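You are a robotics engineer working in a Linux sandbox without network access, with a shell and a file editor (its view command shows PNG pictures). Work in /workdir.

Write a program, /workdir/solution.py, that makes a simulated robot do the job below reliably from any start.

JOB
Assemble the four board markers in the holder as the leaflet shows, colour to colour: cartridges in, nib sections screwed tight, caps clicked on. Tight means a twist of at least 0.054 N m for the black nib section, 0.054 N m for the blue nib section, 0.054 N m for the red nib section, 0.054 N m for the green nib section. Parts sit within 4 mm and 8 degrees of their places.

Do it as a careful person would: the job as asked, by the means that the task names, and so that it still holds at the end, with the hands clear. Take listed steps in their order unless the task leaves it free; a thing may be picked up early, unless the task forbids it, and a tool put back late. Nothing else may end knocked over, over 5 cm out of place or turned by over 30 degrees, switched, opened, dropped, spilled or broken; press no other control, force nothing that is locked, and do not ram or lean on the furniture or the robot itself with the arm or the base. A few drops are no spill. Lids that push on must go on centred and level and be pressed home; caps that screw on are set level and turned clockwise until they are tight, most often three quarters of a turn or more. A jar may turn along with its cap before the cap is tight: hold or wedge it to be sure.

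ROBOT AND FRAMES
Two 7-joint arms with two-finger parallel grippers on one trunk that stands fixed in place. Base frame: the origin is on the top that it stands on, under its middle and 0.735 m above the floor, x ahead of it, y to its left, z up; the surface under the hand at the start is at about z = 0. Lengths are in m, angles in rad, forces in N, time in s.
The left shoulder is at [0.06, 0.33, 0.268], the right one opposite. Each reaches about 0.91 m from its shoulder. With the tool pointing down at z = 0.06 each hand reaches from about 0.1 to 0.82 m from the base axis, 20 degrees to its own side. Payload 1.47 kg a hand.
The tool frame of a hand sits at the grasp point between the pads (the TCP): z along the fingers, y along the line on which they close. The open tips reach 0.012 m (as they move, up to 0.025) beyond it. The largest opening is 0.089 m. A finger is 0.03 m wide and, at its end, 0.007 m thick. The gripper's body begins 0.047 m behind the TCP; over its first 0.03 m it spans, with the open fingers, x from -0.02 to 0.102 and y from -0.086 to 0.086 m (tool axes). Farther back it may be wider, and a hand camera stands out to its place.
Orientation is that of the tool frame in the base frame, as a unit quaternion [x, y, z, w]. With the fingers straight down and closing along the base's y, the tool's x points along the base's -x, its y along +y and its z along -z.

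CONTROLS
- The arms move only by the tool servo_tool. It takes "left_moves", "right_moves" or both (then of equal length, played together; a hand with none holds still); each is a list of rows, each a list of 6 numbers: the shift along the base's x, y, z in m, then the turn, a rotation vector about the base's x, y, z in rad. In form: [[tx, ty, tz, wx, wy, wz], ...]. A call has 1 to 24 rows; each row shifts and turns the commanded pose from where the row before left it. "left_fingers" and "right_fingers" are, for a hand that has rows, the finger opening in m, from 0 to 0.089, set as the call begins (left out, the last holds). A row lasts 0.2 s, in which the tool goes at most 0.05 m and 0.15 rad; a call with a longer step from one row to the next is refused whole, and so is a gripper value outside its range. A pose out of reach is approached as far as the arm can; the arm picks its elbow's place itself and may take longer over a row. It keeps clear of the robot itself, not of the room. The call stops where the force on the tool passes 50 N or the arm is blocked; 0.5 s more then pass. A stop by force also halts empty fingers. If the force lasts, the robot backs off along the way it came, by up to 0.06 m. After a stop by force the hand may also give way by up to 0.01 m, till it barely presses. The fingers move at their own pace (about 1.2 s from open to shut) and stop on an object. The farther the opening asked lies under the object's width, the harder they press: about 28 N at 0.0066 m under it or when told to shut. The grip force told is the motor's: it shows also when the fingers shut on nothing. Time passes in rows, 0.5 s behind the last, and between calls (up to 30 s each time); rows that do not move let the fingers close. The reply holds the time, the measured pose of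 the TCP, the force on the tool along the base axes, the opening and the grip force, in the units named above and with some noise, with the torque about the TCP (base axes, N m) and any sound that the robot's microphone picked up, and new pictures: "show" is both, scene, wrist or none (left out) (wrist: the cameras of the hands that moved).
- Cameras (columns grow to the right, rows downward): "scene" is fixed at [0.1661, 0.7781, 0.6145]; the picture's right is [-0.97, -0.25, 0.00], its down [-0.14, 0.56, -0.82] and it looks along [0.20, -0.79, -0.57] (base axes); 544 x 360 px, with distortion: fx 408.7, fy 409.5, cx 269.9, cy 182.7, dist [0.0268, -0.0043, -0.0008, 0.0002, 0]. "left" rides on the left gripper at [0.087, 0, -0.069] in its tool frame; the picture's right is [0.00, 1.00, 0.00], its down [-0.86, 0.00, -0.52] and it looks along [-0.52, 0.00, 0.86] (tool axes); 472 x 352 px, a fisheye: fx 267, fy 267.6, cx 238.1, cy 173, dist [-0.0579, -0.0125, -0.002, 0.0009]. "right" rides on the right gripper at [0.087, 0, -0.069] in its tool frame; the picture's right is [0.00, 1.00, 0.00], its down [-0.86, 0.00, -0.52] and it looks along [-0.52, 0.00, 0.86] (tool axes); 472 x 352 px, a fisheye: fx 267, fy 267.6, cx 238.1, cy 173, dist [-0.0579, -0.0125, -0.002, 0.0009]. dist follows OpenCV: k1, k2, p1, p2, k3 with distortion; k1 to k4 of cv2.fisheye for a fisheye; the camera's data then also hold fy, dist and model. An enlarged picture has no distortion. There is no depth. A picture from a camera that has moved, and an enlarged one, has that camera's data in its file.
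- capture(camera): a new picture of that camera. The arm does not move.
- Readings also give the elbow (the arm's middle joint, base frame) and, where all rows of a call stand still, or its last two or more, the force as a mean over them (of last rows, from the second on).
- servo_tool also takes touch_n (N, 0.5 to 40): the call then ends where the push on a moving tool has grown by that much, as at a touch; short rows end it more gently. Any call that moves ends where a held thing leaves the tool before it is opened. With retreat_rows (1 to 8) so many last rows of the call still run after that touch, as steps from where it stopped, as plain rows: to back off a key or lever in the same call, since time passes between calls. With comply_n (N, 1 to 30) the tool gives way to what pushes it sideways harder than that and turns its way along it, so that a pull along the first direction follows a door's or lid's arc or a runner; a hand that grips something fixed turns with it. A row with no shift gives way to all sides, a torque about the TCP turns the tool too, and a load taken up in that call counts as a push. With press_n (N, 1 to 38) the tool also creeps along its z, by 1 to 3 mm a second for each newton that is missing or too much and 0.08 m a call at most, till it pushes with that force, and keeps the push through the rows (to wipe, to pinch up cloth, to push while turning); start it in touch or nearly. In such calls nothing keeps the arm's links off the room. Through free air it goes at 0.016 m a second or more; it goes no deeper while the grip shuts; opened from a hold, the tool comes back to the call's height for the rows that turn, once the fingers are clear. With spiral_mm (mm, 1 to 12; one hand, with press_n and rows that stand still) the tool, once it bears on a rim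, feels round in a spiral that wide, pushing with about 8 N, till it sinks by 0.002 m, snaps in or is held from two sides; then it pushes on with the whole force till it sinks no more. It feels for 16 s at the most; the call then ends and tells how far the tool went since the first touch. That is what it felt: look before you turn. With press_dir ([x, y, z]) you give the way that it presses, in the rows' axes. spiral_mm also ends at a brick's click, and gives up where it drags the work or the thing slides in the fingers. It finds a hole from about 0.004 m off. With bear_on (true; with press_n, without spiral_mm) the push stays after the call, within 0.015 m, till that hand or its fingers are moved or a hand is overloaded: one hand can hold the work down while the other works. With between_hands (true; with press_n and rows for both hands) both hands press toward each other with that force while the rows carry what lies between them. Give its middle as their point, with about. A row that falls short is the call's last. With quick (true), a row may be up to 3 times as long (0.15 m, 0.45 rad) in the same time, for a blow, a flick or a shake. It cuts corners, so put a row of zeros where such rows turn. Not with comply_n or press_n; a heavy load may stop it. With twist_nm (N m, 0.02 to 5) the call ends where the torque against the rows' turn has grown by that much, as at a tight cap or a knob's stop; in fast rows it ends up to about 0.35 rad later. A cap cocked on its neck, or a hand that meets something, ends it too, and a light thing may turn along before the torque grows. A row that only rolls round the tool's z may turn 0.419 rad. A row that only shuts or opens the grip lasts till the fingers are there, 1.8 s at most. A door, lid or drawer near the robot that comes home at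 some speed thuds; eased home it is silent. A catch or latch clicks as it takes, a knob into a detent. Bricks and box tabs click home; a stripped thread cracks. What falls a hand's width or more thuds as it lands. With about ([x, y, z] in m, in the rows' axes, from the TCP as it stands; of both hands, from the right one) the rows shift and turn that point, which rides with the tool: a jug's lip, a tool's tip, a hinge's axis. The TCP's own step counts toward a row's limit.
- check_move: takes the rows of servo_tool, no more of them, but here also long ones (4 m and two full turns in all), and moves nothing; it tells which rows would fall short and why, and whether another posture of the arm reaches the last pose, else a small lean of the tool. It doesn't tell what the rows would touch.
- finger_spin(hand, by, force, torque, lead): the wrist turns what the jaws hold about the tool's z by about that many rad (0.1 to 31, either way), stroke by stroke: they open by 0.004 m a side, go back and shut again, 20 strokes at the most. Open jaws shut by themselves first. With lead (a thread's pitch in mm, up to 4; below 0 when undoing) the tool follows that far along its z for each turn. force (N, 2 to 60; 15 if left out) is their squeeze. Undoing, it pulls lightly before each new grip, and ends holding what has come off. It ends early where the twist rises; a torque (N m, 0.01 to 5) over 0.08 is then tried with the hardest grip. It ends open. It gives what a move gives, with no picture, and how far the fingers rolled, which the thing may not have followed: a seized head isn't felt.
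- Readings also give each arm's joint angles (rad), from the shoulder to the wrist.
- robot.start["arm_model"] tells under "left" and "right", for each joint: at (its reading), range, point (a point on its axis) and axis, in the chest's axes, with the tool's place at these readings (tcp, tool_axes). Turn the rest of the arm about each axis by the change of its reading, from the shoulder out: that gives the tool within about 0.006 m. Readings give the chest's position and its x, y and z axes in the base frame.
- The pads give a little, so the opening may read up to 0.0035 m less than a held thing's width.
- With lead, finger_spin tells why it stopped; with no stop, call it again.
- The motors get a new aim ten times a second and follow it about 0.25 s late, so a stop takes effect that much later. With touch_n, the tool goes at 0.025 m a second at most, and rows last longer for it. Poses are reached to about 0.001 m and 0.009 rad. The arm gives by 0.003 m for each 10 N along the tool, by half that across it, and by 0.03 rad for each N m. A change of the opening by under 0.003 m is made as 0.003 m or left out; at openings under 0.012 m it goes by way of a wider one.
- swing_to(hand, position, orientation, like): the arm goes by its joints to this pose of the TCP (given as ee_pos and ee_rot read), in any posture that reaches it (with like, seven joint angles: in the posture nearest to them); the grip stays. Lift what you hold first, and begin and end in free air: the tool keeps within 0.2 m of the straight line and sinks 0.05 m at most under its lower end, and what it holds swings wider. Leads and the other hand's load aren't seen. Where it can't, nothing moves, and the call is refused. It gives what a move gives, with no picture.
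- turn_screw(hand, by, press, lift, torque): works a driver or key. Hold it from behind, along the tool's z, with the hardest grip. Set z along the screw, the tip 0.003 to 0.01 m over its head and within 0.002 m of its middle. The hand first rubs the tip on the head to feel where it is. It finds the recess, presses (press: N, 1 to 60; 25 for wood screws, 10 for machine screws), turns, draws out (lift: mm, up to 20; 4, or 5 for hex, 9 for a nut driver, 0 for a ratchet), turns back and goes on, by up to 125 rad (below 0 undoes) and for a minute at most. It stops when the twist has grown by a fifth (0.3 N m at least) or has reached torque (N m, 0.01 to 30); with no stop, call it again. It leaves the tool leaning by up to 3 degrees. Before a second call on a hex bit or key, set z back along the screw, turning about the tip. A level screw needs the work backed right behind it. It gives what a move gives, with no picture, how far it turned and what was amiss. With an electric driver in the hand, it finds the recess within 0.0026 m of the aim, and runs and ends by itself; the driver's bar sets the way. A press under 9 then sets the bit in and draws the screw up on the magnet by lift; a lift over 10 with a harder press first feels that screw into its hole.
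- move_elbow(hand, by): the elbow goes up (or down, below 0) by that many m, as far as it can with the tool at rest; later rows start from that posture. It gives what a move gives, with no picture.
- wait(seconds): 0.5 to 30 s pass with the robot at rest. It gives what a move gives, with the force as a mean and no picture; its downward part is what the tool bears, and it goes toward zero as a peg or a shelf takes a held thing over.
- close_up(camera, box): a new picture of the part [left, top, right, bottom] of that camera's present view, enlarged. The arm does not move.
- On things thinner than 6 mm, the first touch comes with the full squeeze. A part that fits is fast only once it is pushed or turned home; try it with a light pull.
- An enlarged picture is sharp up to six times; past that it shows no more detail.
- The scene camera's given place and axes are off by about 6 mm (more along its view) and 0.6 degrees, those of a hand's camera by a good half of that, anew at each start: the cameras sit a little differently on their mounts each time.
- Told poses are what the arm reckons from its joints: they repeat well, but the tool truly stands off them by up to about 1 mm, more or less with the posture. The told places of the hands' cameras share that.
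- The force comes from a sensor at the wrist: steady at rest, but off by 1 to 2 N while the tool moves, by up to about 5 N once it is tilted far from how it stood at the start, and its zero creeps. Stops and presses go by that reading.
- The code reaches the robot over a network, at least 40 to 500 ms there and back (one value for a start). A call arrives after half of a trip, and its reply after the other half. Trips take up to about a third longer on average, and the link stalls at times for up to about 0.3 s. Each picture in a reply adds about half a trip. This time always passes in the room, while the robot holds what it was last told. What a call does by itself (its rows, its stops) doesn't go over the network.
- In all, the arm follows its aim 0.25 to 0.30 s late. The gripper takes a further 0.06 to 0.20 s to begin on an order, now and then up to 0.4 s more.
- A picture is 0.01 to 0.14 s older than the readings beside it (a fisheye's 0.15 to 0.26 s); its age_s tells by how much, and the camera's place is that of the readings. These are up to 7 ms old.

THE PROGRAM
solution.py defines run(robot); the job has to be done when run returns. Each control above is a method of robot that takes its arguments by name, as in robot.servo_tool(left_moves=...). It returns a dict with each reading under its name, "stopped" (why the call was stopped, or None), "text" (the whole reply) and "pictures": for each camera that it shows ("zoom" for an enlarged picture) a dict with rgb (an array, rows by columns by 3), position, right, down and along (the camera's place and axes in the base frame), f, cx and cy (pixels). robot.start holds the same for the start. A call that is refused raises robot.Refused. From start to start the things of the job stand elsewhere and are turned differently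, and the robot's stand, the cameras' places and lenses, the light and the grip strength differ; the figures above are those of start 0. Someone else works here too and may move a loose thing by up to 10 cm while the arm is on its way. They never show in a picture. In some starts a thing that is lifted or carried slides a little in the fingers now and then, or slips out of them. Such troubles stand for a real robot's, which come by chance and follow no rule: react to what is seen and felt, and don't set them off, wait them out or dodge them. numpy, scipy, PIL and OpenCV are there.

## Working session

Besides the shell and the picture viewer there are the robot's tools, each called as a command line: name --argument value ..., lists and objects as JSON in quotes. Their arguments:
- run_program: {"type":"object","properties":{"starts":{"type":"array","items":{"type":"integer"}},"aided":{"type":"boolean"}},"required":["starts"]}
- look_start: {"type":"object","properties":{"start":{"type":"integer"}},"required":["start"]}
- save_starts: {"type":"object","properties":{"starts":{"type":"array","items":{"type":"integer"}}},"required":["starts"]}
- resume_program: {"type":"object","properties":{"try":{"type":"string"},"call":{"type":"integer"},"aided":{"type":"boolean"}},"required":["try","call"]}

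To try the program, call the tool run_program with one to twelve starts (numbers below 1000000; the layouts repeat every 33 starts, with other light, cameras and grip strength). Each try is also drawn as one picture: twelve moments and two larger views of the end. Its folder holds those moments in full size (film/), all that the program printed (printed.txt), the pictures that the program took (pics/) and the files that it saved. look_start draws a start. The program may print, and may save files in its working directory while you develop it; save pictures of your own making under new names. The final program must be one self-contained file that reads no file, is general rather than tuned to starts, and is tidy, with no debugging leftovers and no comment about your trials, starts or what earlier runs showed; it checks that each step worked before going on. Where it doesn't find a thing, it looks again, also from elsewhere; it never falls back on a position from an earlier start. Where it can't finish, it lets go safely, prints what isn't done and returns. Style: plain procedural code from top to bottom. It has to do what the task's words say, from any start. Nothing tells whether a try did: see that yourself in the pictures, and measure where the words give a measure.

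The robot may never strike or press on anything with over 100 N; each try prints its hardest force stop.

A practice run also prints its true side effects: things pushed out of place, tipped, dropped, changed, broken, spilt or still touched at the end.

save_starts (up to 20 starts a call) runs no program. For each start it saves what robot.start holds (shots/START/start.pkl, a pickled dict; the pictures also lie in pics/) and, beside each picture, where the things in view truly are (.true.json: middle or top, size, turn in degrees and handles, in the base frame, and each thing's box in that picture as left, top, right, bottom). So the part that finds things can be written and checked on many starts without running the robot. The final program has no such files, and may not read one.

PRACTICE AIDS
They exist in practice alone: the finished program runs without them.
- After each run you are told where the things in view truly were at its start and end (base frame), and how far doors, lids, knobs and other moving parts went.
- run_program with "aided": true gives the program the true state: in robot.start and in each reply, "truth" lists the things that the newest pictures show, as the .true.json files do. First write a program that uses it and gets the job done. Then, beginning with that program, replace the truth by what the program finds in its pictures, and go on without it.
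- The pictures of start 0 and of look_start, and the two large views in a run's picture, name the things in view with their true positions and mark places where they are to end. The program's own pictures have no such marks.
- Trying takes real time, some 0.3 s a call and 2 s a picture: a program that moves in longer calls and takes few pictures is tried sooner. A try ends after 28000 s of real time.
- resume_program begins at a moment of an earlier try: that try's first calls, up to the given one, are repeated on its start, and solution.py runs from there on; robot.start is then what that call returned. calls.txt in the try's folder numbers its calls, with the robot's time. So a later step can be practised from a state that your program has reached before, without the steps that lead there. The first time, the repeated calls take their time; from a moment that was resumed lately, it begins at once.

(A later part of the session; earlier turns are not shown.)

```bash
cd /workdir && cat src/60_plan.py
```

```text
# ---------------------------------------------------------------- planning how to take and put a part
EASY = 13.5
SPARES = np.array([0.016, 0.010, 0.006, 0.003])


def slanted(slant, side, opening):
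    """In the tool frame: a part's axis when the tool's z is slanted from it, with the camera on one side or the other;
    the direction across that axis, away from the hand; and the corner of the pads that leads in this direction.
    """
    return (np.array([side * np.sin(slant), 0, -np.cos(slant)]), np.array([side * np.cos(slant), 0, np.sin(slant)]),
            np.array([0.015 * side * (1 if slant < 1.6 else -1), 0, fingertip(opening)]))


def side_grips(kind, slant, side, depth, shifts):
    """A part's poses in the tool frame when the pads hold it by its sides, each with the cost of that grip.

    The leading corner of the pads reaches beyond the axis by the depth, and the pads are shifted along the axis. With
    the pads below their proper stretch, the part can be moved but not set in. A short part that the camera sees end
    on hides what it goes onto.
    """
    width, (first, last) = 2 * radius_of(kind), SHAPES[kind]['grip']
    axis, beyond, corner = slanted(slant, side, width)
    line = corner - depth * beyond + np.outer(np.arange(-0.05, 0.05, 0.0002), axis)
    on_pad = line[(np.abs(line[:, 0]) <= 0.015) & (np.abs(line[:, 2] - corner[2] + 0.019) <= 0.019)]
    awkward = 0.3 * (side > 0) + (slant if is_long(kind) else np.clip(3 * (1.57 - slant), 0, 2) * (side > 0))
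    loads = []
    for shift in shifts:
        held = min(first + shift + len(on_pad) * 0.0002, last) - max(first + shift, 0)
        if held > 0.005:
            loads.append(dict(kind=kind, base=on_pad[0] - axis * (first + shift), axis=axis, width=width,
                              cost=awkward + 0.03 / min(held, 0.02) + 0.008 / min(depth, 0.008) + 30 * abs(shift)))
    return loads


def grips(part, to_set_in):
    """The ways to hold a part, either to set it in or to lay it down. A cap can also be laid down by its ends."""
    kind, depths = part['kind'], np.arange(0.003, 0.0115, 0.001)
    shifts = np.arange(-8, 4) * 0.008 if is_long(kind) else np.arange(-6, 7) * 0.004
    if is_upright(part):
        depths, shifts = [0.015 if to_set_in else 0.7 * radius_of(kind)], shifts[::2]
    loads = [load for slant, side, depth in itertools.product(np.radians(np.arange(0, 140, 15)), (-1, 1), depths)
             for load in side_grips(kind, slant, side, depth, shifts[shifts >= 0] if to_set_in else shifts)]
    if kind == 'cap' and not to_set_in:
        loads += [dict(kind=kind, base=np.array([x, -length_of(kind) / 2, fingertip(length_of(kind)) - depth]),
                       axis=np.array([0, 1.0, 0]), width=length_of(kind), cost=5 + 100 * abs(x) - 200 * depth)
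                  for x in np.arange(-2, 3) * 0.005 for depth in (0, 0.004, 0.008)]
    return [dict(load, colour=part['colour']) for load in loads]


def saddles(part):
    """A lying part's poses in the tool frame when the finger tips hover over it, one on either side of its top."""
    kind, radius, loads = part['kind'], radius_of(part['kind']), []
    end = SHAPES[kind]['body'][0][1]
    for slant, side, share in itertools.product(np.radians([50, 65, 80, 100, 115, 130]), (-1, 1), (0.25, 0.5, 0.75)):
        axis, beyond, corner = slanted(slant, side, 1.3 * radius)
        loads.append(dict(kind=kind, colour=part['colour'], base=corner + (0.76 * radius + 0.003) * beyond - share * end * axis,
                          axis=axis, width=1.3 * radius, lean=0.55, cost=abs(slant - 1.57) + 2 * abs(share - 0.5)))
    return loads


def tool_axes_for(load, pose):
    """The tool's axes, with the jaws closing about level and the fingers not upward, that have the load at a pose."""
    R = (frame(pose['axis'], np.cross(UP, pose['axis']) + [1e-4, 0, 0]) @ turn_about(2, np.arange(24) * np.pi / 12)
         @ frame(load['axis'], [0, 1, 0]).T)
    return R[(np.abs(R[:, 2, 1]) < load.get('lean', 0.4)) & (R[:, 2, 2] < 0.1)]


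def room_for_fingers(opening, p, R, solids):
    """The gap round the open gripper at each pose; none where it would touch even what lies beneath it."""
    balls = gripper_balls(opening)
    centres, radii = placed(balls, p, R), balls[:, 3] + 0.003 * (balls[:, 3] > 0.015)
    room = np.where(gap_to(solids, centres, radii) > 0.0008, 0.0037, 0)
    if room.any():
        raised = (centres + 0.003 * upward(R)[:, None])[room > 0]
        room[room > 0] = np.minimum(gap_to(solids, raised, radii), 0.0037)
    return room


def stances(loads, pose, spares=SPARES):
    """The tool's poses and openings that have one of the loads at a pose, with room for the fingers, the best first."""
    solids = room_solids() + robot_solids('left') + thing_solids((pose['kind'], pose['colour'])) + part_solids(pose)
    found = []
    for width in {load['width'] for load in loads}:
        tried = [(load, R) for load in loads if load['width'] == width for R in tool_axes_for(load, pose)]
        if tried:
            R = np.array([R for _, R in tried])
            p = pose['base'] - np.array([R @ load['base'] for load, R in tried])
            openings = width + np.array(spares)
            rooms = np.array([room_for_fingers(opening, p, R, solids) for opening in openings])
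            found += [dict(load=tried[i][0], p=p[i], R=R[i], opening=openings[rooms[:, i].argmax()],
                           cost=tried[i][0]['cost'] + 0.005 / rooms[:, i].max() + 3 * abs(R[i, 2, 1]))
                      for i in np.flatnonzero(rooms.max(0) > 0.001)]
    return sorted(found, key=lambda stance: stance['cost'])


def with_posture(hand, stance):
    """The stance with the posture in free air above it from which the arm best comes down to it, or None."""
    balls, p, R = gripper_balls(stance['opening']), stance['p'], stance['R']
    solids = room_solids() + robot_solids(hand) + thing_solids((stance['load']['kind'], stance['load']['colour']))
    lift = way_up(np.vstack([balls, part_balls(stance['load'])]), p, R)
    q = inverse(hand, p, R)
    cost = strain(hand, q) + 0.1 * np.linalg.norm(q - reading(hand, 'joint angles'), axis=1)
    order = np.argsort(cost)
    for group in (order[:1], order[2:120:8]):
        if len(group):
            way, ok = slide(hand, q[group], lift)
            way = np.concatenate([q[None, group], way])
            ok &= (arm_gap(hand, way.reshape(-1, 7), balls, solids).reshape(way.shape[:2]) > 0).all(0)
            ok &= ~barred(hand, way[-1])
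            if ok.any():
                ends = way[[0, -1], ok.argmax()]
                extra = strain(hand, ends)[1] + crowding(hand, ends, balls).max() + (hand == 'right')
                return dict(stance, hand=hand, above=ends[1], cost=stance['cost'] + cost[group[ok.argmax()]] + extra)
    return None


def cheapest(options):
    return min(filter(None, options), key=lambda option: option['cost'], default=None)


def best_stance(hand, load, pose):
    """The hand's best stance with the load at a pose, if it can be with no other marker in line with its camera."""
    others = [solid for (_, colour), part in world['parts'].items() if 'sunk' in part and colour != pose['colour']
              for solid in part_solids(part)]
    options = stances([load], pose)
    for stance in options:
        sight = unit((pose['base'] - stance['p'] - stance['R'] @ CAMERA_PLACE) * [1, 1, 0])
        line = (pose['base'] + np.outer(np.linspace(-0.11, 0.11, 23), sight)) * [1, 1, 0] + UP * 0.08
        stance['cost'] += 0.7 * (gap_to(others, line, 0.012) < 0)
    return cheapest(with_posture(hand, stance) for stance in options)


def ways_to_take(part, to_set_in):
    """The best stances that take a part, one for each hand and direction of the tool, the best first."""
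    directions = {}
    for stance in stances(grips(part, to_set_in), part):
        directions.setdefault(tuple(stance['R'].round(1).ravel()), stance)
    found = [with_posture(hand, stance) for hand in HANDS for stance in list(directions.values())[:100]]
    return sorted(filter(None, found), key=lambda stance: stance['cost'])


def plan_move(takes, goal):
    """That one of the stances for taking a part which best lets the hand put it at the goal, or None."""
    plans, tried = [], set()
    for take in takes:
        grip = take['hand'], *take['load']['axis']
        if grip not in tried and len(plans) < 4:
            tried.add(grip)
            put = best_stance(take['hand'], take['load'], goal)
            if put:
                plans.append(dict(take, cost=take['cost'] + put['cost']))
    return cheapest(plans)


def better_places(part):
    """The shifts by which a lying part can be slid to where it can be taken, each with the cost of that."""
    middle, axes = world['board']
    solids = room_solids() + robot_solids('left') + thing_solids((part['kind'], part['colour']))
    balls, bounds = part_balls(part), np.maximum(np.abs((middle_of(part) - middle) @ axes), BOARD_HALF) + 0.025
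    found = []
    for azimuth, distance in itertools.product(np.arange(12) * np.pi / 6, (0.025, 0.045, 0.07)):
        shift = turn_about(2, azimuth) @ unit(part['axis'] * [1, 1, 0]) * distance
        gaps = gap_to(solids, balls[:, :3] + UP * 0.003 + np.linspace(0, 1, 15)[:, None, None] * shift, balls[:, 3])
        if gaps.min() > min(gaps[0], 0.002) - 0.001 and (np.abs((middle_of(part) + shift - middle) @ axes) < bounds).all():
            goal = dict(part, base=part['base'] + shift)
            takes = ways_to_take(goal, False)
            if takes:
                found.append((shift, takes[0]['cost'] + 20 * distance + 0.01 / max(gaps[-1], 0.002)))
    return sorted(found, key=lambda option: option[1])


def plan_drag(part):
    """The stance and shift by which the finger tips drag a lying part out of a tight place, or None."""
    solids = room_solids() + robot_solids('left') + thing_solids((part['kind'], part['colour']))
    starts = [] if is_upright(part) else stances(saddles(part), part, [0])
    for shift, _ in better_places(part) if starts else []:
        options = []
        for stance in starts:
            way = stance['p'] + np.linspace(0, 1, 8)[:, None] * shift
            if len(options) < 6 and room_for_fingers(stance['opening'], way, np.tile(stance['R'], (8, 1, 1)), solids).all():
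                options += [with_posture(hand, stance) for hand in HANDS if with_posture(hand, dict(stance, p=way[-1]))]
        if cheapest(options):
            return dict(cheapest(options), shift=shift)
    return None


def seat_pose(name):
    """Where a part stands once it is set in."""
    kind, colour = name
    holder = world['holder']
    foot = holder['top'] + holder['axes'][:, 0] * holder['holes'][colour] - UP * 2 * HOLDER_HALF[2]
    return dict(kind=kind, colour=colour, base=foot + UP * SHAPES[kind]['seat'], axis=UP)


def open_places(name):
    """Poses in which a part can lie in the open on the board, within easy reach, the best places first."""
    kind, colour = name
    middle, axes = world['board']
    grid = np.array([middle + axes @ [x, y, BOARD_TOP]
                     for x in np.arange(-0.12, 0.06, 0.02) for y in np.arange(-0.2, 0.21, 0.02)])
    room = np.array([gap_to(thing_solids(name), grid[:, None], radius) > 0 for radius in np.arange(0.02, 0.1, 0.01)]).sum(0)
    awkward = np.abs(np.linalg.norm(grid[:, :2] - SHOULDER['left'][:2], axis=1) - 0.33)
    places = []
    for i in np.argsort(20 * awkward - room):
        if room[i] > 2 and all(np.linalg.norm(grid[i] - place) > 0.07 for place in places):
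            places.append(grid[i])
    return [dict(kind=kind, colour=colour, axis=axis,
                 base=place + UP * SHAPES[kind]['rest'] - axis * [1, 1, 0] * length_of(kind) / 2)
            for place in places[:4] for axis in resting_axes(kind)[0][0][::3]]
```

```bash
cd /workdir && cat src/70_handle.py
```

```text
# ---------------------------------------------------------------- taking and putting
def feel_to(hand, p, R, force=5, step=0.005):
    """Goes straight to a pose unless something is touched on the way, and tells how far off it ended."""
    servo_to(hand, p, R, step=step, touch_n=force)
    return np.linalg.norm(tool_pose(hand)[0] - p)


def still_held(hand):
    """Whether the hand has its load; a lost one is struck from what is held."""
    load = world['held'][hand]
    if load and abs(reading(hand, 'grip_width') - load['width']) > 0.004:
        world['held'][hand] = None
    return bool(world['held'][hand])


def let_go(hand, opening):
    set_fingers(hand, opening)
    world['held'][hand] = None
    rise_clear(hand)


def see_again(hand, part):
    """A loose part's exact place as the hand sees it from just above, or None if it isn't there."""
    views = [close_up(hand, part['base'] + part['axis'] * SHAPES[part['kind']]['spot'] * 1.5, 0.05)]
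    for shift, turn in ((0.003, 0.1), (0.001, 0.03)):
        part = fit_part(part, views, np.eye(3), (shift, shift, 0, 0, 0, turn))
    return part if part['match'] > FAIR_MATCH else None


def come_down(stance):
    """Brings the open fingers down to a loose part.

    Tells that they are 'there', that the part is 'gone' from its place, or that the hand is 'blocked'.
    """
    hand, load, p, R = (stance[key] for key in ('hand', 'load', 'p', 'R'))
    name, hover = (load['kind'], load['colour']), upward(R) * 0.05
    set_fingers(hand, stance['opening'])
    if not go_to(hand, stance['above']):
        return 'blocked'
    if feel_to(hand, p + hover, R) < 0.005:
        before, part = world['parts'][name], see_again(hand, world['parts'][name])
        if not part or np.linalg.norm(middle_of(part) - middle_of(before)) > 0.005:
            return 'gone'
        world['parts'][name] = part
        R = turn_about(2, np.arcsin(np.cross(before['axis'], part['axis'])[2])) @ R
        p = part['base'] - R @ load['base']
        if (settle_at(hand, p + hover, R) and feel_to(hand, p + hover / 2, R, 3) < 0.003
                and settle_at(hand, p + hover / 2, R) and feel_to(hand, p, R, 3, 0.003) < 0.0025):
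            return 'there'
    world['barred'][hand].append(stance['above'])
    return 'blocked'


def take(stance):
    """Takes a part up into free air. Tells that it is 'held', or why not."""
    hand, load = stance['hand'], stance['load']
    name, outcome = (load['kind'], load['colour']), come_down(stance)
    if outcome != 'there':
        return outcome
    set_fingers(hand, 0)
    p, R = tool_pose(hand)
    base = (world['parts'][name]['base'] - p) @ R
    world['held'][hand] = dict(load, base=np.array([base[0], load['base'][1], base[2]]))
    if still_held(hand):
        servo(hand, upward(R) * 0.025, step=0.008)
        rise_clear(hand)
    if not still_held(hand):
        set_fingers(hand, stance['opening'])
        return 'gone'
    del world['parts'][name]
    return 'held'


def drag(stance):
    """Slides a lying part along under the finger tips, as long as it goes with ease."""
    hand, steps = stance['hand'], int(np.ceil(np.linalg.norm(stance['shift']) / 0.008))
    if come_down(stance) == 'there' and servo(hand, -upward(stance['R']) * 0.008, step=0.001, touch_n=1.5):
        free = reading(hand, 'ft_force')
        for _ in range(steps):
            servo(hand, stance['shift'] / steps, step=0.002, press_n=max(free[2], 0) + 2, press_dir=[0, 0, -1])
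            if np.linalg.norm((reading(hand, 'ft_force') - free)[:2]) > 6:
                break
        servo(hand, upward(stance['R']) * 0.01, step=0.003)


def fit_in_hand(load, views):
    """The load's pose in the tool frame: as it was taken, unless the views clearly show that it has slid or swung."""
    lens = world['lens'][views[0]['hand']]
    views = [dict(view, eye=lens['eye'], axes=lens['axes']) for view in views]
    axes = frame(load['axis'], [0, 1, 0])
    pivot = (np.array([0, 0, fingertip(load['width']) - 0.012]) - load['base']) @ load['axis']
    swings = [0.005] if is_long(load['kind']) else [0.05, 0.2, 0.2]
    fits = [fit_part(load, views, axes, (0.0003, 0.0008, 0.003, swing, 0.004, 0), pivot) for swing in swings]
    fit = fit_part(max(fits, key=lambda fit: fit['match']), views, axes, (0.0003, 0.0003, 0.001, swings[0] / 3, 0.004, 0), pivot)
    moved = np.linalg.norm(fit['base'] - load['base']) > 0.0025 or angle_between(fit['axis'], load['axis']) > 0.17
    gain = fit['match'] - part_match(load, views, load['base'][None], load['axis'][None])[0]
    return fit if moved and gain > 0.2 and not seen_end_on(load) else load


def seen_end_on(load):
    return not is_long(load['kind']) and angle_between(CAMERA_PLACE - load['base'], load['axis']) < 0.95


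def fit_target(name, view, by_holder):
    """A part's seat by the view of the holder or of what the part goes onto, or None if that isn't where it was."""
    kind, colour = name
    seat = seat_pose(name)['base']
    if by_holder:
        holder = fit_holder(world['holder'], [view], (0.002, 0.002, 1e-6, 0.01))
        shift, seen = holder['top'] + holder['axes'][:, 0] * holder['holes'][colour] - seat, holder['match'] > 0.4
    else:
        below = world['parts']['nib' if kind == 'cap' else 'barrel', colour]
        sight = frame(middle_of(below) - view['eye'], view['R'][:, 1])
        below = fit_part(below, [view], sight, (0.002, 0.002, 0, 0, 0, 0.01))
        shift, seen = below['base'] + below['axis'] * length_of(below['kind']) - seat, below['match'] > FAIR_MATCH
    if not seen or np.linalg.norm(shift[:2]) > 0.003:
        return None
    across = unit(np.cross(UP, seat - view['eye']))
    return seat + (shift * [1, 1, 0] if is_long(kind) else 0.75 * (shift @ across) * across)


def aim(hand, name):
    """Comes down over a part's seat. Tells whether it got there, and the seat as it is seen from there, or None."""
    kind, load, (p, R) = name[0], world['held'][hand], tool_pose(hand)
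    views = [close_up(hand, middle_of(in_base_frame(load, p, R)), 0.012 + 0.6 * length_of(kind))]
    entry = seat_pose(name)['base'] + UP * SHAPES[kind]['entry']
    hover = entry + UP * 0.3 * length_of(kind) - R @ fit_in_hand(load, views)['base']
    if feel_to(hand, hover, R, 3) > 0.005 or not still_held(hand):
        return False, None
    views.append(close_up(hand, entry, 0.07))
    world['held'][hand] = fit_in_hand(load, views)
    if seen_end_on(load):
        return True, fit_target(name, close_up(hand, np.r_[entry[:2], world['holder']['top'][2]], 0.1), True)
    return True, fit_target(name, views[1], kind == 'barrel')


def touch_down(hand, p, beyond):
    """Lowers the load till it touches; tells how far the tool then is above a place, or None if it touched nothing."""
    touched = servo(hand, -UP * (tool_pose(hand)[0][2] - p[2] + beyond), step=0.002, touch_n=2)
    return tool_pose(hand)[0][2] - p[2] if touched and still_held(hand) else None


def hop_on(hand, p, R):
    """Sets a nib section down at one place after another until it sinks onto the neck; tells whether it did.

    One that ends at the same height everywhere is on the neck too, and has only slid in the fingers.
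    """
    over, heights = UP * (SHAPES['nib']['entry'] + 0.006), []
    hops = [radius * heading(np.pi * i * (count - 1) / count)
            for radius, count in ((0.0017, 7), (0.0036, 9), (0, 1)) for i in range(count)]
    for hop in hops:
        heights.append(touch_down(hand, p, 0.009))
        if heights[-1] is None or heights[-1] > over[2]:
            return False
        if heights[-1] < 0.004 or (len(heights) > 6 and np.ptp(heights[-7:]) < 0.003 and heights[-1] < 0.012):
            return True
        servo(hand, over - UP * heights[-1], step=0.005)
        settle_at(hand, p + hop + over, R)
    return False


def feel_in(hand, p, entry):
    """Lowers the load, feeling round for the opening if it meets a rim; tells whether it is caught there."""
    for _ in range(3):
        height = touch_down(hand, p, 0.025)
        if height is None or height > entry + 0.006:
            return False
        if height < 0.004 or 'snap' in world['heard']:
            return True
        servo(hand, rows=4, press_n=4, spiral_mm=4, press_dir=[0, 0, -1])
        off = tool_pose(hand)[0] - p
        if off[2] < 0.004 or off[2] > height - 0.002:
            break
    return off[2] < entry / 2 + 0.002 and np.linalg.norm(off[:2]) < 0.007 and still_held(hand)


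def lower_in(hand, seat):
    """Lowers the load upright to its seat, and tells whether it is caught there.

    A cap that goes on freely stops just short of it, lest it click while the fingers hold it askew.
    """
    load, R = world['held'][hand], tool_pose(hand)[1]
    R = turn_between(R @ load['axis'], UP) @ R
    entry, p = SHAPES[load['kind']]['entry'], seat - R @ load['base']
    if angle_between(R[:, 2], tool_pose(hand)[1][:, 2]) > 0.15 or not settle_at(hand, p + UP * (entry + 0.008), R):
        return False
    world['heard'] = ''
    if load['kind'] == 'cap' and feel_to(hand, p + UP * 0.004, R, 2, 0.002) < 0.003:
        return True
    return hop_on(hand, p, R) if load['kind'] == 'nib' else feel_in(hand, p, entry)


def set_in(hand):
    """Sets the held part in its place in the holder and lets go of it; tells whether it did."""
    name, looked = (world['held'][hand]['kind'], world['held'][hand]['colour']), False
    for _ in range(4):
        stance = still_held(hand) and best_stance(hand, world['held'][hand], seat_pose(name))
        if not stance:
            return False
        if go_to(hand, stance['above']) and still_held(hand):
            there, seat = aim(hand, name)
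            if there and (looked or seat is not None) and lower_in(hand, seat_pose(name)['base'] if seat is None else seat):
                let_go(hand, stance['opening'])
                note_seated(name)
                return True
            if looked:
                world['barred'][hand].append(stance['above'])
            rise_clear(hand)
            looked = still_held(hand) and look_for_holder()
    return False


def lay_down(hand, goals):
    """Lays the held part down in the first of the poses that the hand can reach, and lets go of it there."""
    for goal in goals:
        stance = still_held(hand) and best_stance(hand, world['held'][hand], dict(goal, base=goal['base'] + UP * 0.003))
        if stance and go_to(hand, stance['above']) and still_held(hand):
            if feel_to(hand, stance['p'] + UP * 0.008, stance['R']) < 0.005:
                feel_to(hand, stance['p'] - UP * 0.008, stance['R'], 2, 0.002)
                let_go(hand, stance['opening'])
                return
            rise_clear(hand)


def good_places(take):
    """Open places where a part, taken so, can be laid down such that it can then be set in with ease."""
    name, found = (take['load']['kind'], take['load']['colour']), []
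    for goal in open_places(name):
        if len(found) < 2 and best_stance(take['hand'], take['load'], goal):
            plan = plan_move(ways_to_take(goal, True), seat_pose(name))
            if plan and plan['cost'] < EASY:
                found.append(goal)
    return found


def plan_take(name):
    """The stance for taking a part and, if it lies too badly to be set in straight away, the places to lay it first."""
    part = world['parts'][name]
    direct = plan_move(ways_to_take(part, True), seat_pose(name))
    if not direct or direct['cost'] > EASY:
        for stance in ways_to_take(part, False)[:3]:
            goals = good_places(stance) if not direct or stance['cost'] < direct['cost'] - 7 else []
            if goals:
                return stance, goals
    return direct, []


def bring_in(name):
    """Takes a part to its place in the holder; tells whether it is there."""
    world['barred'] = {hand: [] for hand in HANDS}
    misses = impasses = 0
    for _ in range(12):
        place, (stance, goals) = middle_of(world['parts'][name]), plan_take(name)
        dragging = (misses > 1 or not stance) and plan_drag(world['parts'][name])
        if dragging:
            stance, misses = dragging, 0
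            drag(stance)
        elif not stance:
            world['barred'] = {hand: [] for hand in HANDS}
            impasses += 1
        elif take(stance) == 'held':
            if not goals and set_in(stance['hand']):
                return True
            lay_down(stance['hand'], goals + open_places(name))
            if still_held(stance['hand']):
                return False
            place, misses = tool_pose(stance['hand'])[0], 0
        else:
            misses += 1
        if stance:
            rise_clear(stance['hand'])
        if impasses > 2 or not look_for(name, place):
            return False
    return False
```

```bash
cd /workdir && cat src/80_top.py src/90_job.py
```

```text
# ---------------------------------------------------------------- working on a marker from above
TWIST = 0.09


def stance_on_top(part, opening):
    """The best stance with the fingers straight down over a seated part, with the rolls that are free there."""
    load = dict(part, base=UP * (fingertip(opening) + NIB_SHOULDER), axis=-UP)
    options = []
    for hand, azimuth in itertools.product(HANDS, np.arange(8) * np.pi / 4):
        R = frame(-UP, heading(azimuth))
        stance = with_posture(hand, dict(load=load, p=part['base'] - R @ load['base'], R=R, opening=opening, cost=0))
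        if stance:
            low = slide(hand, stance['above'][None], stance['p'] - forward(hand, stance['above'])['p'][0])[0][-1, 0]
            rolls = np.linspace(-4, 4, 81)
            q = low + np.outer(rolls * np.sign(forward(hand, low)['axes'][0, 6, 2]), np.eye(7)[6])
            solids = room_solids() + robot_solids(hand)
            free = (np.abs(q[:, 6]) < 2.1) & (arm_gap(hand, q, gripper_balls(opening), solids) > 0.015)
            if free[40]:
                stretch = rolls[ndimage.label(free)[0] == ndimage.label(free)[0][40]]
                options.append(dict(stance, rolls=(stretch[0], stretch[-1]),
                                    cost=stance['cost'] - 0.5 * np.ptp(stretch) + 0.2 * abs(stretch.mean())))
    return cheapest(options)


def roll_to(stance, roll, p, **options):
    """Takes the tool to a place, and rolls it the direct way to an angle that is counted from the stance."""
    here, R = tool_pose(stance['hand'])
    now = np.arctan2(*(R @ stance['R'].T)[[1, 0], 0])
    now += 2 * np.pi * np.round((np.mean(stance['rolls']) - now) / (2 * np.pi))
    servo(stance['hand'], p - here, UP * (roll - now), turn_step=0.14 if np.linalg.norm(p - here) > 0.003 else 0.4, **options)
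    return settle_at(stance['hand'], p, turn_about(2, roll) @ stance['R'])


def look_down_on(stance, part):
    """A seated part's pose as the hand sees it from above in two rolls, or None if it isn't there."""
    hover, middle = stance['p'] + UP * 0.055, np.mean(stance['rolls'])
    if feel_to(stance['hand'], hover, tool_pose(stance['hand'])[1]) > 0.005:
        return None
    views = []
    for roll in np.clip([middle - 1.1, middle + 1.1], *stance['rolls']):
        roll_to(stance, roll, hover)
        views.append(close_up(stance['hand'], middle_of(part), 0.04))
    for shift, turn in ((0.002, 0.03), (0.0007, 0.015)):
        part = fit_part(part, views, np.eye(3), (shift, shift, shift, turn, turn, 0))
    return part if part['match'] > (0.55 if part['kind'] == 'cap' else FAIR_MATCH) else None


def come_over(name, opening):
    """Brings a hand over a seated part; returns its stance and the part's exact pose, or None if it isn't there."""
    for attempt in range(2):
        stance = stance_on_top(world['parts'][name], opening)
        if stance:
            set_fingers(stance['hand'], opening)
            part = go_to(stance['hand'], stance['above']) and look_down_on(stance, world['parts'][name])
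            if part:
                return stance, part
            rise_clear(stance['hand'])
        if attempt == 0:
            look_for_holder()
    return None


def bear_down(hand, p, force):
    """Builds up or eases off a push on what is under the tool, over a place; tells whether that went without a stop."""
    start = reading(hand, 'ft_force')[2]
    return not any(servo(hand, (p - tool_pose(hand)[0]) * [1, 1, 0], rows=4, press_n=max(push, 1))
                   for push in np.linspace(start, force, int(abs(force - start) / 9) + 2)[1:].tolist() + [force])


def stroke(stance, p, angle, force, **options):
    """Grips the nib section and turns it clockwise while pressing it down, which keeps the barrel from turning along.

    Tells whether the turn was stopped.
    """
    hand = stance['hand']
    set_fingers(hand, 0.008)
    stopped = bear_down(hand, p, force) and servo(hand, turn=-UP * angle, press_n=force, **options)
    bear_down(hand, p, 1)
    set_fingers(hand, stance['opening'])
    return bool(stopped)


def tighten(stance, p):
    """Sets the finger tips on the nib section's shoulder and turns it hard; tells whether the twist was reached."""
    hand, angle = stance['hand'], min(np.ptp(stance['rolls']), 1.5)
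    roll_to(stance, np.mean(stance['rolls']) + angle / 2, p)
    set_fingers(hand, 0.018)
    servo(hand, -UP * 0.004, step=0.001, touch_n=2)
    return stroke(stance, p, angle, 32, turn_step=0.07, twist_nm=TWIST)


def screw_tight(name):
    """Screws a seated nib section down until the twist is reached. Tells 'done', 'failed' or that it is 'gone'."""
    found = come_over(name, 0.028)
    if not found:
        return 'gone'
    stance, nib = found
    hand, sweep = stance['hand'], np.ptp(stance['rolls'])
    home = seat_pose(name)['base'][2] - SHAPES['nib']['home']
    for least in (SHAPES['nib']['home'], 0, 0):
        p = np.r_[(nib['base'] + nib['axis'] * NIB_SHOULDER)[:2], home + NIB_SHOULDER + fingertip(0) + 0.002]
        depth = max(nib['base'][2] - home, least)
        settle_at(hand, p + UP * (depth + 0.035), tool_pose(hand)[1])
        if feel_to(hand, p + UP * depth, tool_pose(hand)[1], 3) > 0.003:
            break
        for to_go in np.arange(depth, -0.001, -0.93 * THREAD_PITCH * sweep / (2 * np.pi)):
            roll_to(stance, stance['rolls'][1], p + UP * max(to_go, 0))
            stroke(stance, p, sweep, 14 if to_go < depth else 6, turn_step=0.25)
        stops = 0
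        for _ in range(5):
            stops += stops < 2 and tighten(stance, p)
        nib = look_down_on(stance, world['parts'][name])
        if not nib:
            break
        if stops == 2 and nib['base'][2] < home + 0.003:
            rise_clear(hand)
            note_seated(name, SHAPES['nib']['home'])
            return 'done'
    rise_clear(hand)
    return 'failed'


def click_on(name):
    """Presses a seated cap home with the shut fingers. Tells 'done', 'failed' or that it is 'gone'."""
    found = come_over(name, 0.028)
    if not found:
        return 'gone'
    stance, cap = found
    hand, R = stance['hand'], tool_pose(stance['hand'])[1]
    top, earlier = cap['base'] + cap['axis'] * length_of('cap') + UP * fingertip(0), world['heard']
    set_fingers(hand, 0)
    if settle_at(hand, top + UP * 0.008, R):
        feel_to(hand, top - UP * 0.004, R, 2, 0.002)
        bear_down(hand, top, 18)
        if world['heard'] == earlier:
            bear_down(hand, top, 30)
        bear_down(hand, top, 1)
    servo(hand, UP * 0.02)
    set_fingers(hand, stance['opening'])
    cap = look_down_on(stance, cap)
    rise_clear(hand)
    home = seat_pose(name)['base'][2] - SHAPES['cap']['home']
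    if cap and cap['base'][2] < home + (0.0035 if 'snap' in world['heard'] else 0.001):
        note_seated(name, SHAPES['cap']['home'])
        return 'done'
    return 'failed' if cap else 'gone'


def check_standing(name):
    """Looks whether a barrel or a cartridge has sunk into its place. Tells 'done' or that it is 'gone'."""
    note_seated(name, SHAPES[name[0]]['home'])
    part = world['parts'][name]
    top = part['base'] + UP * length_of(name[0])
    hand = min(HANDS, key=lambda hand: np.linalg.norm(tool_pose(hand)[0] - top))
    views = [close_up(hand, top - UP * 0.02, 0.05)]
    for attempt in range(2):
        matches = [fit_part(part, [view], np.eye(3), (0.0015, 0.0015, 0, 0, 0, 0))['match'] for view in views]
        if max(matches, default=0) > (0.7 if name[0] == 'cartridge' else 0.4):
            return 'done'
        if attempt == 0 and look_for_holder():
            part = world['parts'][name]
            views = look_round(part['base'] + UP * (length_of(name[0]) - 0.02), 0.3, 0.05)
    return 'gone'
# ---------------------------------------------------------------- the job
def fit_in(name):
    """Brings one part in and, if it is a nib section or a cap, fastens it; tells whether that worked.

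    A part that has slipped away and is nowhere to be seen may have dropped into its place, so that is checked as well.
    """
    finish = {'nib': screw_tight, 'cap': click_on}.get(name[0], check_standing)
    for _ in range(4):
        if 'sunk' not in world['parts'][name] and not bring_in(name):
            if name in world['parts'] or any(world['held'].values()):
                return False
            note_seated(name)
        outcome = finish(name)
        if outcome == 'done':
            return True
        if outcome == 'gone' and not look_for(name, world['parts'][name]['base']):
            return False
    return False


def assemble(steps):
    """Does the steps in their order, and strikes off each one that is done."""
    for hand in HANDS:
        servo(hand, UP * max(0.001, 0.34 - tool_pose(hand)[0][2]), step=0.04)
    if calibrate('right') and calibrate('left') and take_stock():
        while steps and fit_in(steps[0]):
            steps.pop(0)


def withdraw(hand):
    """Puts down what the hand may still hold, and takes it out of the way."""
    load = world['held'][hand]
    places = open_places((load['kind'], load['colour'])) if load else []
    lay_down(hand, places)
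    if still_held(hand):
        if places:
            servo(hand, (middle_of(places[0]) - tool_pose(hand)[0]) * [1, 1, 0], touch_n=5)
        servo(hand, -UP * tool_pose(hand)[0][2], step=0.005, touch_n=3)
        let_go(hand, load['width'] + 0.01)
    rise_clear(hand)
    park(hand)


def run(robot):
    world.update(robot=robot, reading=robot.start, heard='', parts={}, held=dict.fromkeys(HANDS),
                 barred={hand: [] for hand in HANDS}, chance=np.random.default_rng(0))
    world['lens'] = {hand: read_lens(hand) for hand in HANDS}
    steps = list(itertools.product(KINDS, COLOURS))
    try:
        assemble(steps)
    except robot.Refused as refusal:
        print('The robot refused a call:', refusal)
    for hand in HANDS:
        withdraw(hand)
    if steps:
        print('Not done:', ', '.join(f'{colour} {kind}' for kind, colour in steps))
    else:
        print('All four markers are assembled.')
```

```bash
cd /workdir && cat src/45_fit.py
```

```text
# ---------------------------------------------------------------- matching shapes to pictures
def add_layers(view):
    """Adds how light, how pale and how much like each colour every pixel is, blank where the gripper hides it."""
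    rgb = cv2.GaussianBlur(view['rgb'].astype(np.float32), (0, 0), 0.7) + 8
    r, g, b = np.moveaxis(rgb, 2, 0)
    view.update(light=np.log(rgb.max(2)), pale=np.log(rgb.min(2)), r=np.log(r), g=np.log(g), b=np.log(b))
    view['red'] = np.clip((1 - np.maximum(g, b) / r - 0.25) / 0.25, 0, 1)
    view['green'] = np.clip((1 - np.maximum(r, b) / g - 0.2) / 0.2, 0, 1)
    view['blue'] = np.clip((1 - np.maximum(r, g) / b - 0.22) / 0.25, 0, 1)
    hidden = np.zeros(r.shape, np.uint8)
    if view['masked']:
        for corners in finger_blocks(view['opening']):
            outline = cv2.convexHull(pixels_of(view, corners @ view['R'].T + view['p']).round().astype(np.int32))
            cv2.fillConvexPoly(hidden, outline, 1)
    usual = np.percentile(view['light'], 75)
    view['black'] = np.clip(usual - view['light'] - 0.1, 0, 1.5) * (1 - view['red'] - view['green'] - view['blue'])
    for layer in COLOURS + ('light', 'pale', 'r', 'g', 'b'):
        view[layer] = np.where(hidden, np.nan, view[layer]).astype(np.float32)
    return view


def finger_blocks(opening):
    """The corners, in the tool frame, of blocks that cover the fingers and their links."""
    tip, inner = fingertip(opening), opening / 2
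    blocks = [([-0.016, 0.016], [inner - 0.0005, inner + 0.008], [tip - 0.04, tip + 0.0005]),
              ([-0.012, 0.012], [inner, inner + 0.014], [tip - 0.04, tip - 0.009]),
              ([-0.02, 0.02], [inner, inner + 0.04], [-0.055, tip - 0.038])]
    return [np.array(list(itertools.product(*block))) * [1, side, 1] for block in blocks for side in (1, -1)]


def pixels_of(view, points):
    ahead = (points - view['eye']) @ view['axes']
    return view['centre'] + view['f'] * ahead[..., :2] / np.maximum(ahead[..., 2:], 1e-3)


def sample(view, layer, points):
    """A layer's values at the points (an array n by ... by 3); not a number where the view does not show them."""
    where = pixels_of(view, points).astype(np.float32).reshape(len(points), -1, 2)
    return cv2.remap(view[layer], where, None, cv2.INTER_LINEAR, borderValue=np.nan).reshape(points.shape[:-1])


def showing(views, point):
    """Those of the views that have the point in their picture, clear of its border."""
    around = point + 0.015 * np.vstack([np.eye(3), -np.eye(3)])
    return [view for view in views if np.isfinite(sample(view, 'pale', around[None])).all()]


def rise(view, layer, points, ways, widths):
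    """How much a layer rises across edges (n by m points, and the ways across them), from -1 to 1 for each width."""
    if layer == 'contrast':
        return np.minimum(np.linalg.norm([rise(view, c, points, ways, np.array(widths) * 0.4) for c in 'rgb'], axis=0), 1)
    across = ways[:, :, None] * np.array(widths)[:, None]
    difference = sample(view, layer, points[:, :, None] + across) - sample(view, layer, points[:, :, None] - across)
    return np.tanh(2 * difference).reshape(len(points), -1)


def agreement(responses):
    """One score for each pose, from the responses of its edges in the views; hidden edges count but little."""
    responses = np.concatenate(responses, 1)
    return 1.2 * np.nansum(responses, 1) / (np.isfinite(responses).sum(1) + 0.2 * responses.shape[1])


def widths_for(view, point):
    """Edges are probed the more widely, the farther off they are."""
    return np.array([0.002, 0.005, 0.011]) * (np.linalg.norm(point - view['eye']) + 0.03)


def climb(score, spread, rounds=14, count=100):
    """The offsets, of about the given spread, that get the best score (the cross-entropy method)."""
    mean, shape = np.zeros(len(spread)), np.eye(len(spread))
    for _ in range(rounds):
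        tries = world['chance'].multivariate_normal(mean, shape, count, method='eigh')
        tries[0] = mean
        best = tries[np.argsort(-score(tries * spread))[:count // 7]]
        shape = 0.3 * shape + 0.7 * (best - mean).T @ (best - mean) / len(best)
        mean = best.mean(0)
    return mean * spread


def camera_offset(views):
    """How far a hand's camera sits from its told place, by where it sees the fingers, and how well they match."""
    tip, inner = fingertip(views[0]['opening']), views[0]['opening'] / 2
    share = np.linspace(0.1, 0.9, 6)[:, None, None]
    points = (FINGER_EDGES[:, 0] * (1 - share) + FINGER_EDGES[:, 1] * share) + [0, inner, tip]
    outward = unit(np.cross(FINGER_EDGES[:, 1] - FINGER_EDGES[:, 0], points - CAMERA_PLACE))
    points, outward = (np.vstack([a, a * [1, -1, 1]]).reshape(-1, 3) for a in (points, outward))

    def score(offsets, widths):
        return agreement([rise(view, 'light', (points - offsets[:, None]) @ view['R'].T + view['p'],
                               outward[None] @ view['R'].T, widths) for view in views])

    rough = climb(lambda offsets: score(offsets, (0.0005, 0.0012, 0.0025)), np.full(3, 0.005), 10, 500)
    offset = rough + climb(lambda offsets: score(rough + offsets, (0.0002, 0.0005)), np.full(3, 0.001))
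    return offset, score(offset[None], (0.0004,))[0]


def holder_edges():
    """Points on the rims of the holes, the tags and the top itself, with the ways across them toward the white."""
    edges = []
    for x in HOLE_PLACES:
        edges += [([x, 0, 0] + 0.0102 * heading(a), heading(a)) for a in np.arange(8) * np.pi / 4]
        for side in (1, -1):
            edges += [([x + side * 0.012, TAG_PLACE + y, 0], [side, 0, 0]) for y in (-0.003, 0.003)]
            edges += [([x + along, TAG_PLACE + side * 0.006, 0], [0, side, 0]) for along in (-0.007, 0.007)]
            edges += [([x * 1.2, side * HOLDER_HALF[1], 0], [0, -side, 0]),
                      ([side * HOLDER_HALF[0], x / 3, 0], [-side, 0, 0])]
    return np.moveaxis(np.array(edges), 1, 0)


def holder_match(views, tops, axes, coarse=False):
    points, ways = (edges @ np.swapaxes(axes, 1, 2) for edges in holder_edges())
    return agreement([rise(view, 'pale', points + tops[:, None], ways,
                           (0.004,) if coarse else widths_for(view, tops[0])) for view in views])


def fit_holder(holder, views, spread):
    """The holder's best pose near a guess; the spread is that of its place in x, y and z and of its turn."""
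    def poses(offsets):
        return holder['top'] + offsets[:, :3], turn_about(2, offsets[:, 3]) @ holder['axes']

    tops, axes = poses(climb(lambda offsets: holder_match(views, *poses(offsets)), np.array(spread))[None])
    return dict(holder, top=tops[0], axes=axes[0], match=holder_match(views, tops, axes)[0])


def camera_turn(holder, views):
    """How a hand's camera is turned about the fingers from its told axes, by the holder in views from many sides."""
    points, ways = (edges @ holder['axes'].T for edges in holder_edges())

    def score(offsets):
        moved = holder['top'] + offsets[:, None, :3] + points + offsets[:, None, 3:4] * np.cross(UP, points)
        responses = []
        for view in views:
            turned = moved - np.cross((offsets[:, 4:] @ view['R'].T)[:, None], moved - view['p'])
            responses.append(rise(view, 'pale', turned, ways[None], widths_for(view, holder['top']) * 0.7))
        return agreement(responses) - 0.002 * ((offsets[:, 4:] / 0.006) ** 2).sum(1)

    return Rotation.from_rotvec(climb(score, np.array([0.001] * 3 + [0.006] * 4), 22, 140)[4:]).as_matrix()


def part_edges(edges, eye, bases, axes):
    """For n poses of a part: points on the given edges as they are seen from the eye, and the ways across them."""
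    sight = bases + axes * edges[0][1] - eye
    along = (sight * axes).sum(1, keepdims=True)
    distance = np.linalg.norm(sight - along * axes, axis=1, keepdims=True) + 1e-9
    away = (sight - along * axes) / distance
    side = np.cross(axes, away)
    cos = along / np.hypot(along, distance)
    onward = np.sqrt(1 - cos ** 2) * axes - cos * away
    probes = []
    for what, s, *sizes in edges:
        if what == 'side':
            end, r, end_r, count = sizes
            slope = (end_r - r) / (end - s)
            behind = np.clip((slope * along - r) / distance, -1, 1)
            for share, sign in itertools.product((np.arange(count) + 0.5) / count, (1, -1)):
                radial = behind * away + sign * np.sqrt(1 - behind ** 2) * side
                probes.append((s + share * (end - s), radial * (r + share * (end_r - r)), unit(slope * axes - radial)))
        elif what == 'dot':
            for a in np.arange(8) * np.pi / 4:
                radial = np.sin(a) * side + np.cos(a) * away
                probes.append((s, radial * sizes[0], radial * 0.5))
        else:
            sign = -1 if what == 'foot' else 1
            behind = -1 if what == 'band' else np.where(cos * sign > 0, -1, 1)
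            for a in np.linspace(-1.1, 1.1, 6 if sizes[0] > 0.003 else 2):
                inward = -axes if what == 'band' else -unit(np.abs(cos) * np.sin(a) * side + sign * np.cos(a) * onward)
                probes.append((s, sizes[0] * (np.sin(a) * side + np.cos(a) * behind * away), inward))
    return np.stack([bases + axes * s + radial for s, radial, _ in probes], 1), np.stack([way for *_, way in probes], 1)


def part_match(part, views, bases, axes, coarse=False):
    shape = SHAPES[part['kind']]
    looks = shape.get('held' if 'width' in part else 'seated' if 'sunk' in part else 'edges', shape['edges'])
    return agreement([rise(view, part['colour'] if look == 'colour' else look, *part_edges(edges, view['eye'], bases, axes),
                           (0.003,) if coarse else widths_for(view, bases[0]))
                      for view in views for look, edges in looks.items()])


def fit_part(part, views, axes, spread, pivot=None):
    """A part's best pose near a guess; the spread is that of its shifts along and its turns about the given axes.

    It turns about its middle, or about the place on its axis that the pivot gives.
    """
    spread, pivot = np.array(spread) + 1e-9, length_of(part['kind']) / 2 if pivot is None else pivot

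    def poses(offsets):
        turned = Rotation.from_rotvec(offsets[:, 3:] @ axes.T).apply(part['axis'])
        return part['base'] + offsets[:, :3] @ axes.T + (part['axis'] - turned) * pivot, turned

    def score(offsets):
        return part_match(part, views, *poses(offsets)) - 0.004 * ((offsets / spread) ** 2).sum(1)

    bases, turned = poses(climb(score, spread)[None])
    return dict(part, base=bases[0], axis=turned[0], match=part_match(part, views, bases, turned)[0])


def right_way_round(cap, views):
    """Above zero if the views show the cap's lower end to be the wider one and hollow, below zero if its upper end."""
    votes = []
    for view in views:
        sight = unit(middle_of(cap) - view['eye'])
        facing = sight @ cap['axis']
        near = -unit(sight - facing * cap['axis'])
        side = np.cross(near, cap['axis'])
        places, radii = np.array([0.002, 0.004, 0.006, 0.032, 0.034, 0.036]), np.linspace(0.008, 0.013, 26)
        across = cap['base'] + places[:, None, None, None] * cap['axis'] + np.outer([1, -1], radii)[:, :, None] * side
        falls = np.maximum(-np.diff(sample(view, cap['colour'], across), axis=2), 0) ** 2
        widths = ((falls * radii[1:]).sum(2) / (falls.sum(2) + 1e-9)).sum(1)
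        taper = np.median(widths[:3]) - np.median(widths[3:])
        votes.append(np.clip(taper / 0.0012, -1, 1) if abs(taper) < 0.003 else 0)
        a = np.linspace(-1.1, 1.1, 9)[:, None]
        end = cap['base'] + cap['axis'] * (0 if facing > 0 else length_of('cap')) + near * 0.0035
        light = sample(view, 'light', np.array([end + a * 0.003 * side,
                                                middle_of(cap) + 0.0104 * (np.cos(a) * near + np.sin(a) * side)]))
        votes.append(4 * facing * np.clip(np.percentile(light[1], 25) - np.median(light[0]) - 0.5, -0.5, 0.5))
    return np.nansum(votes)
```

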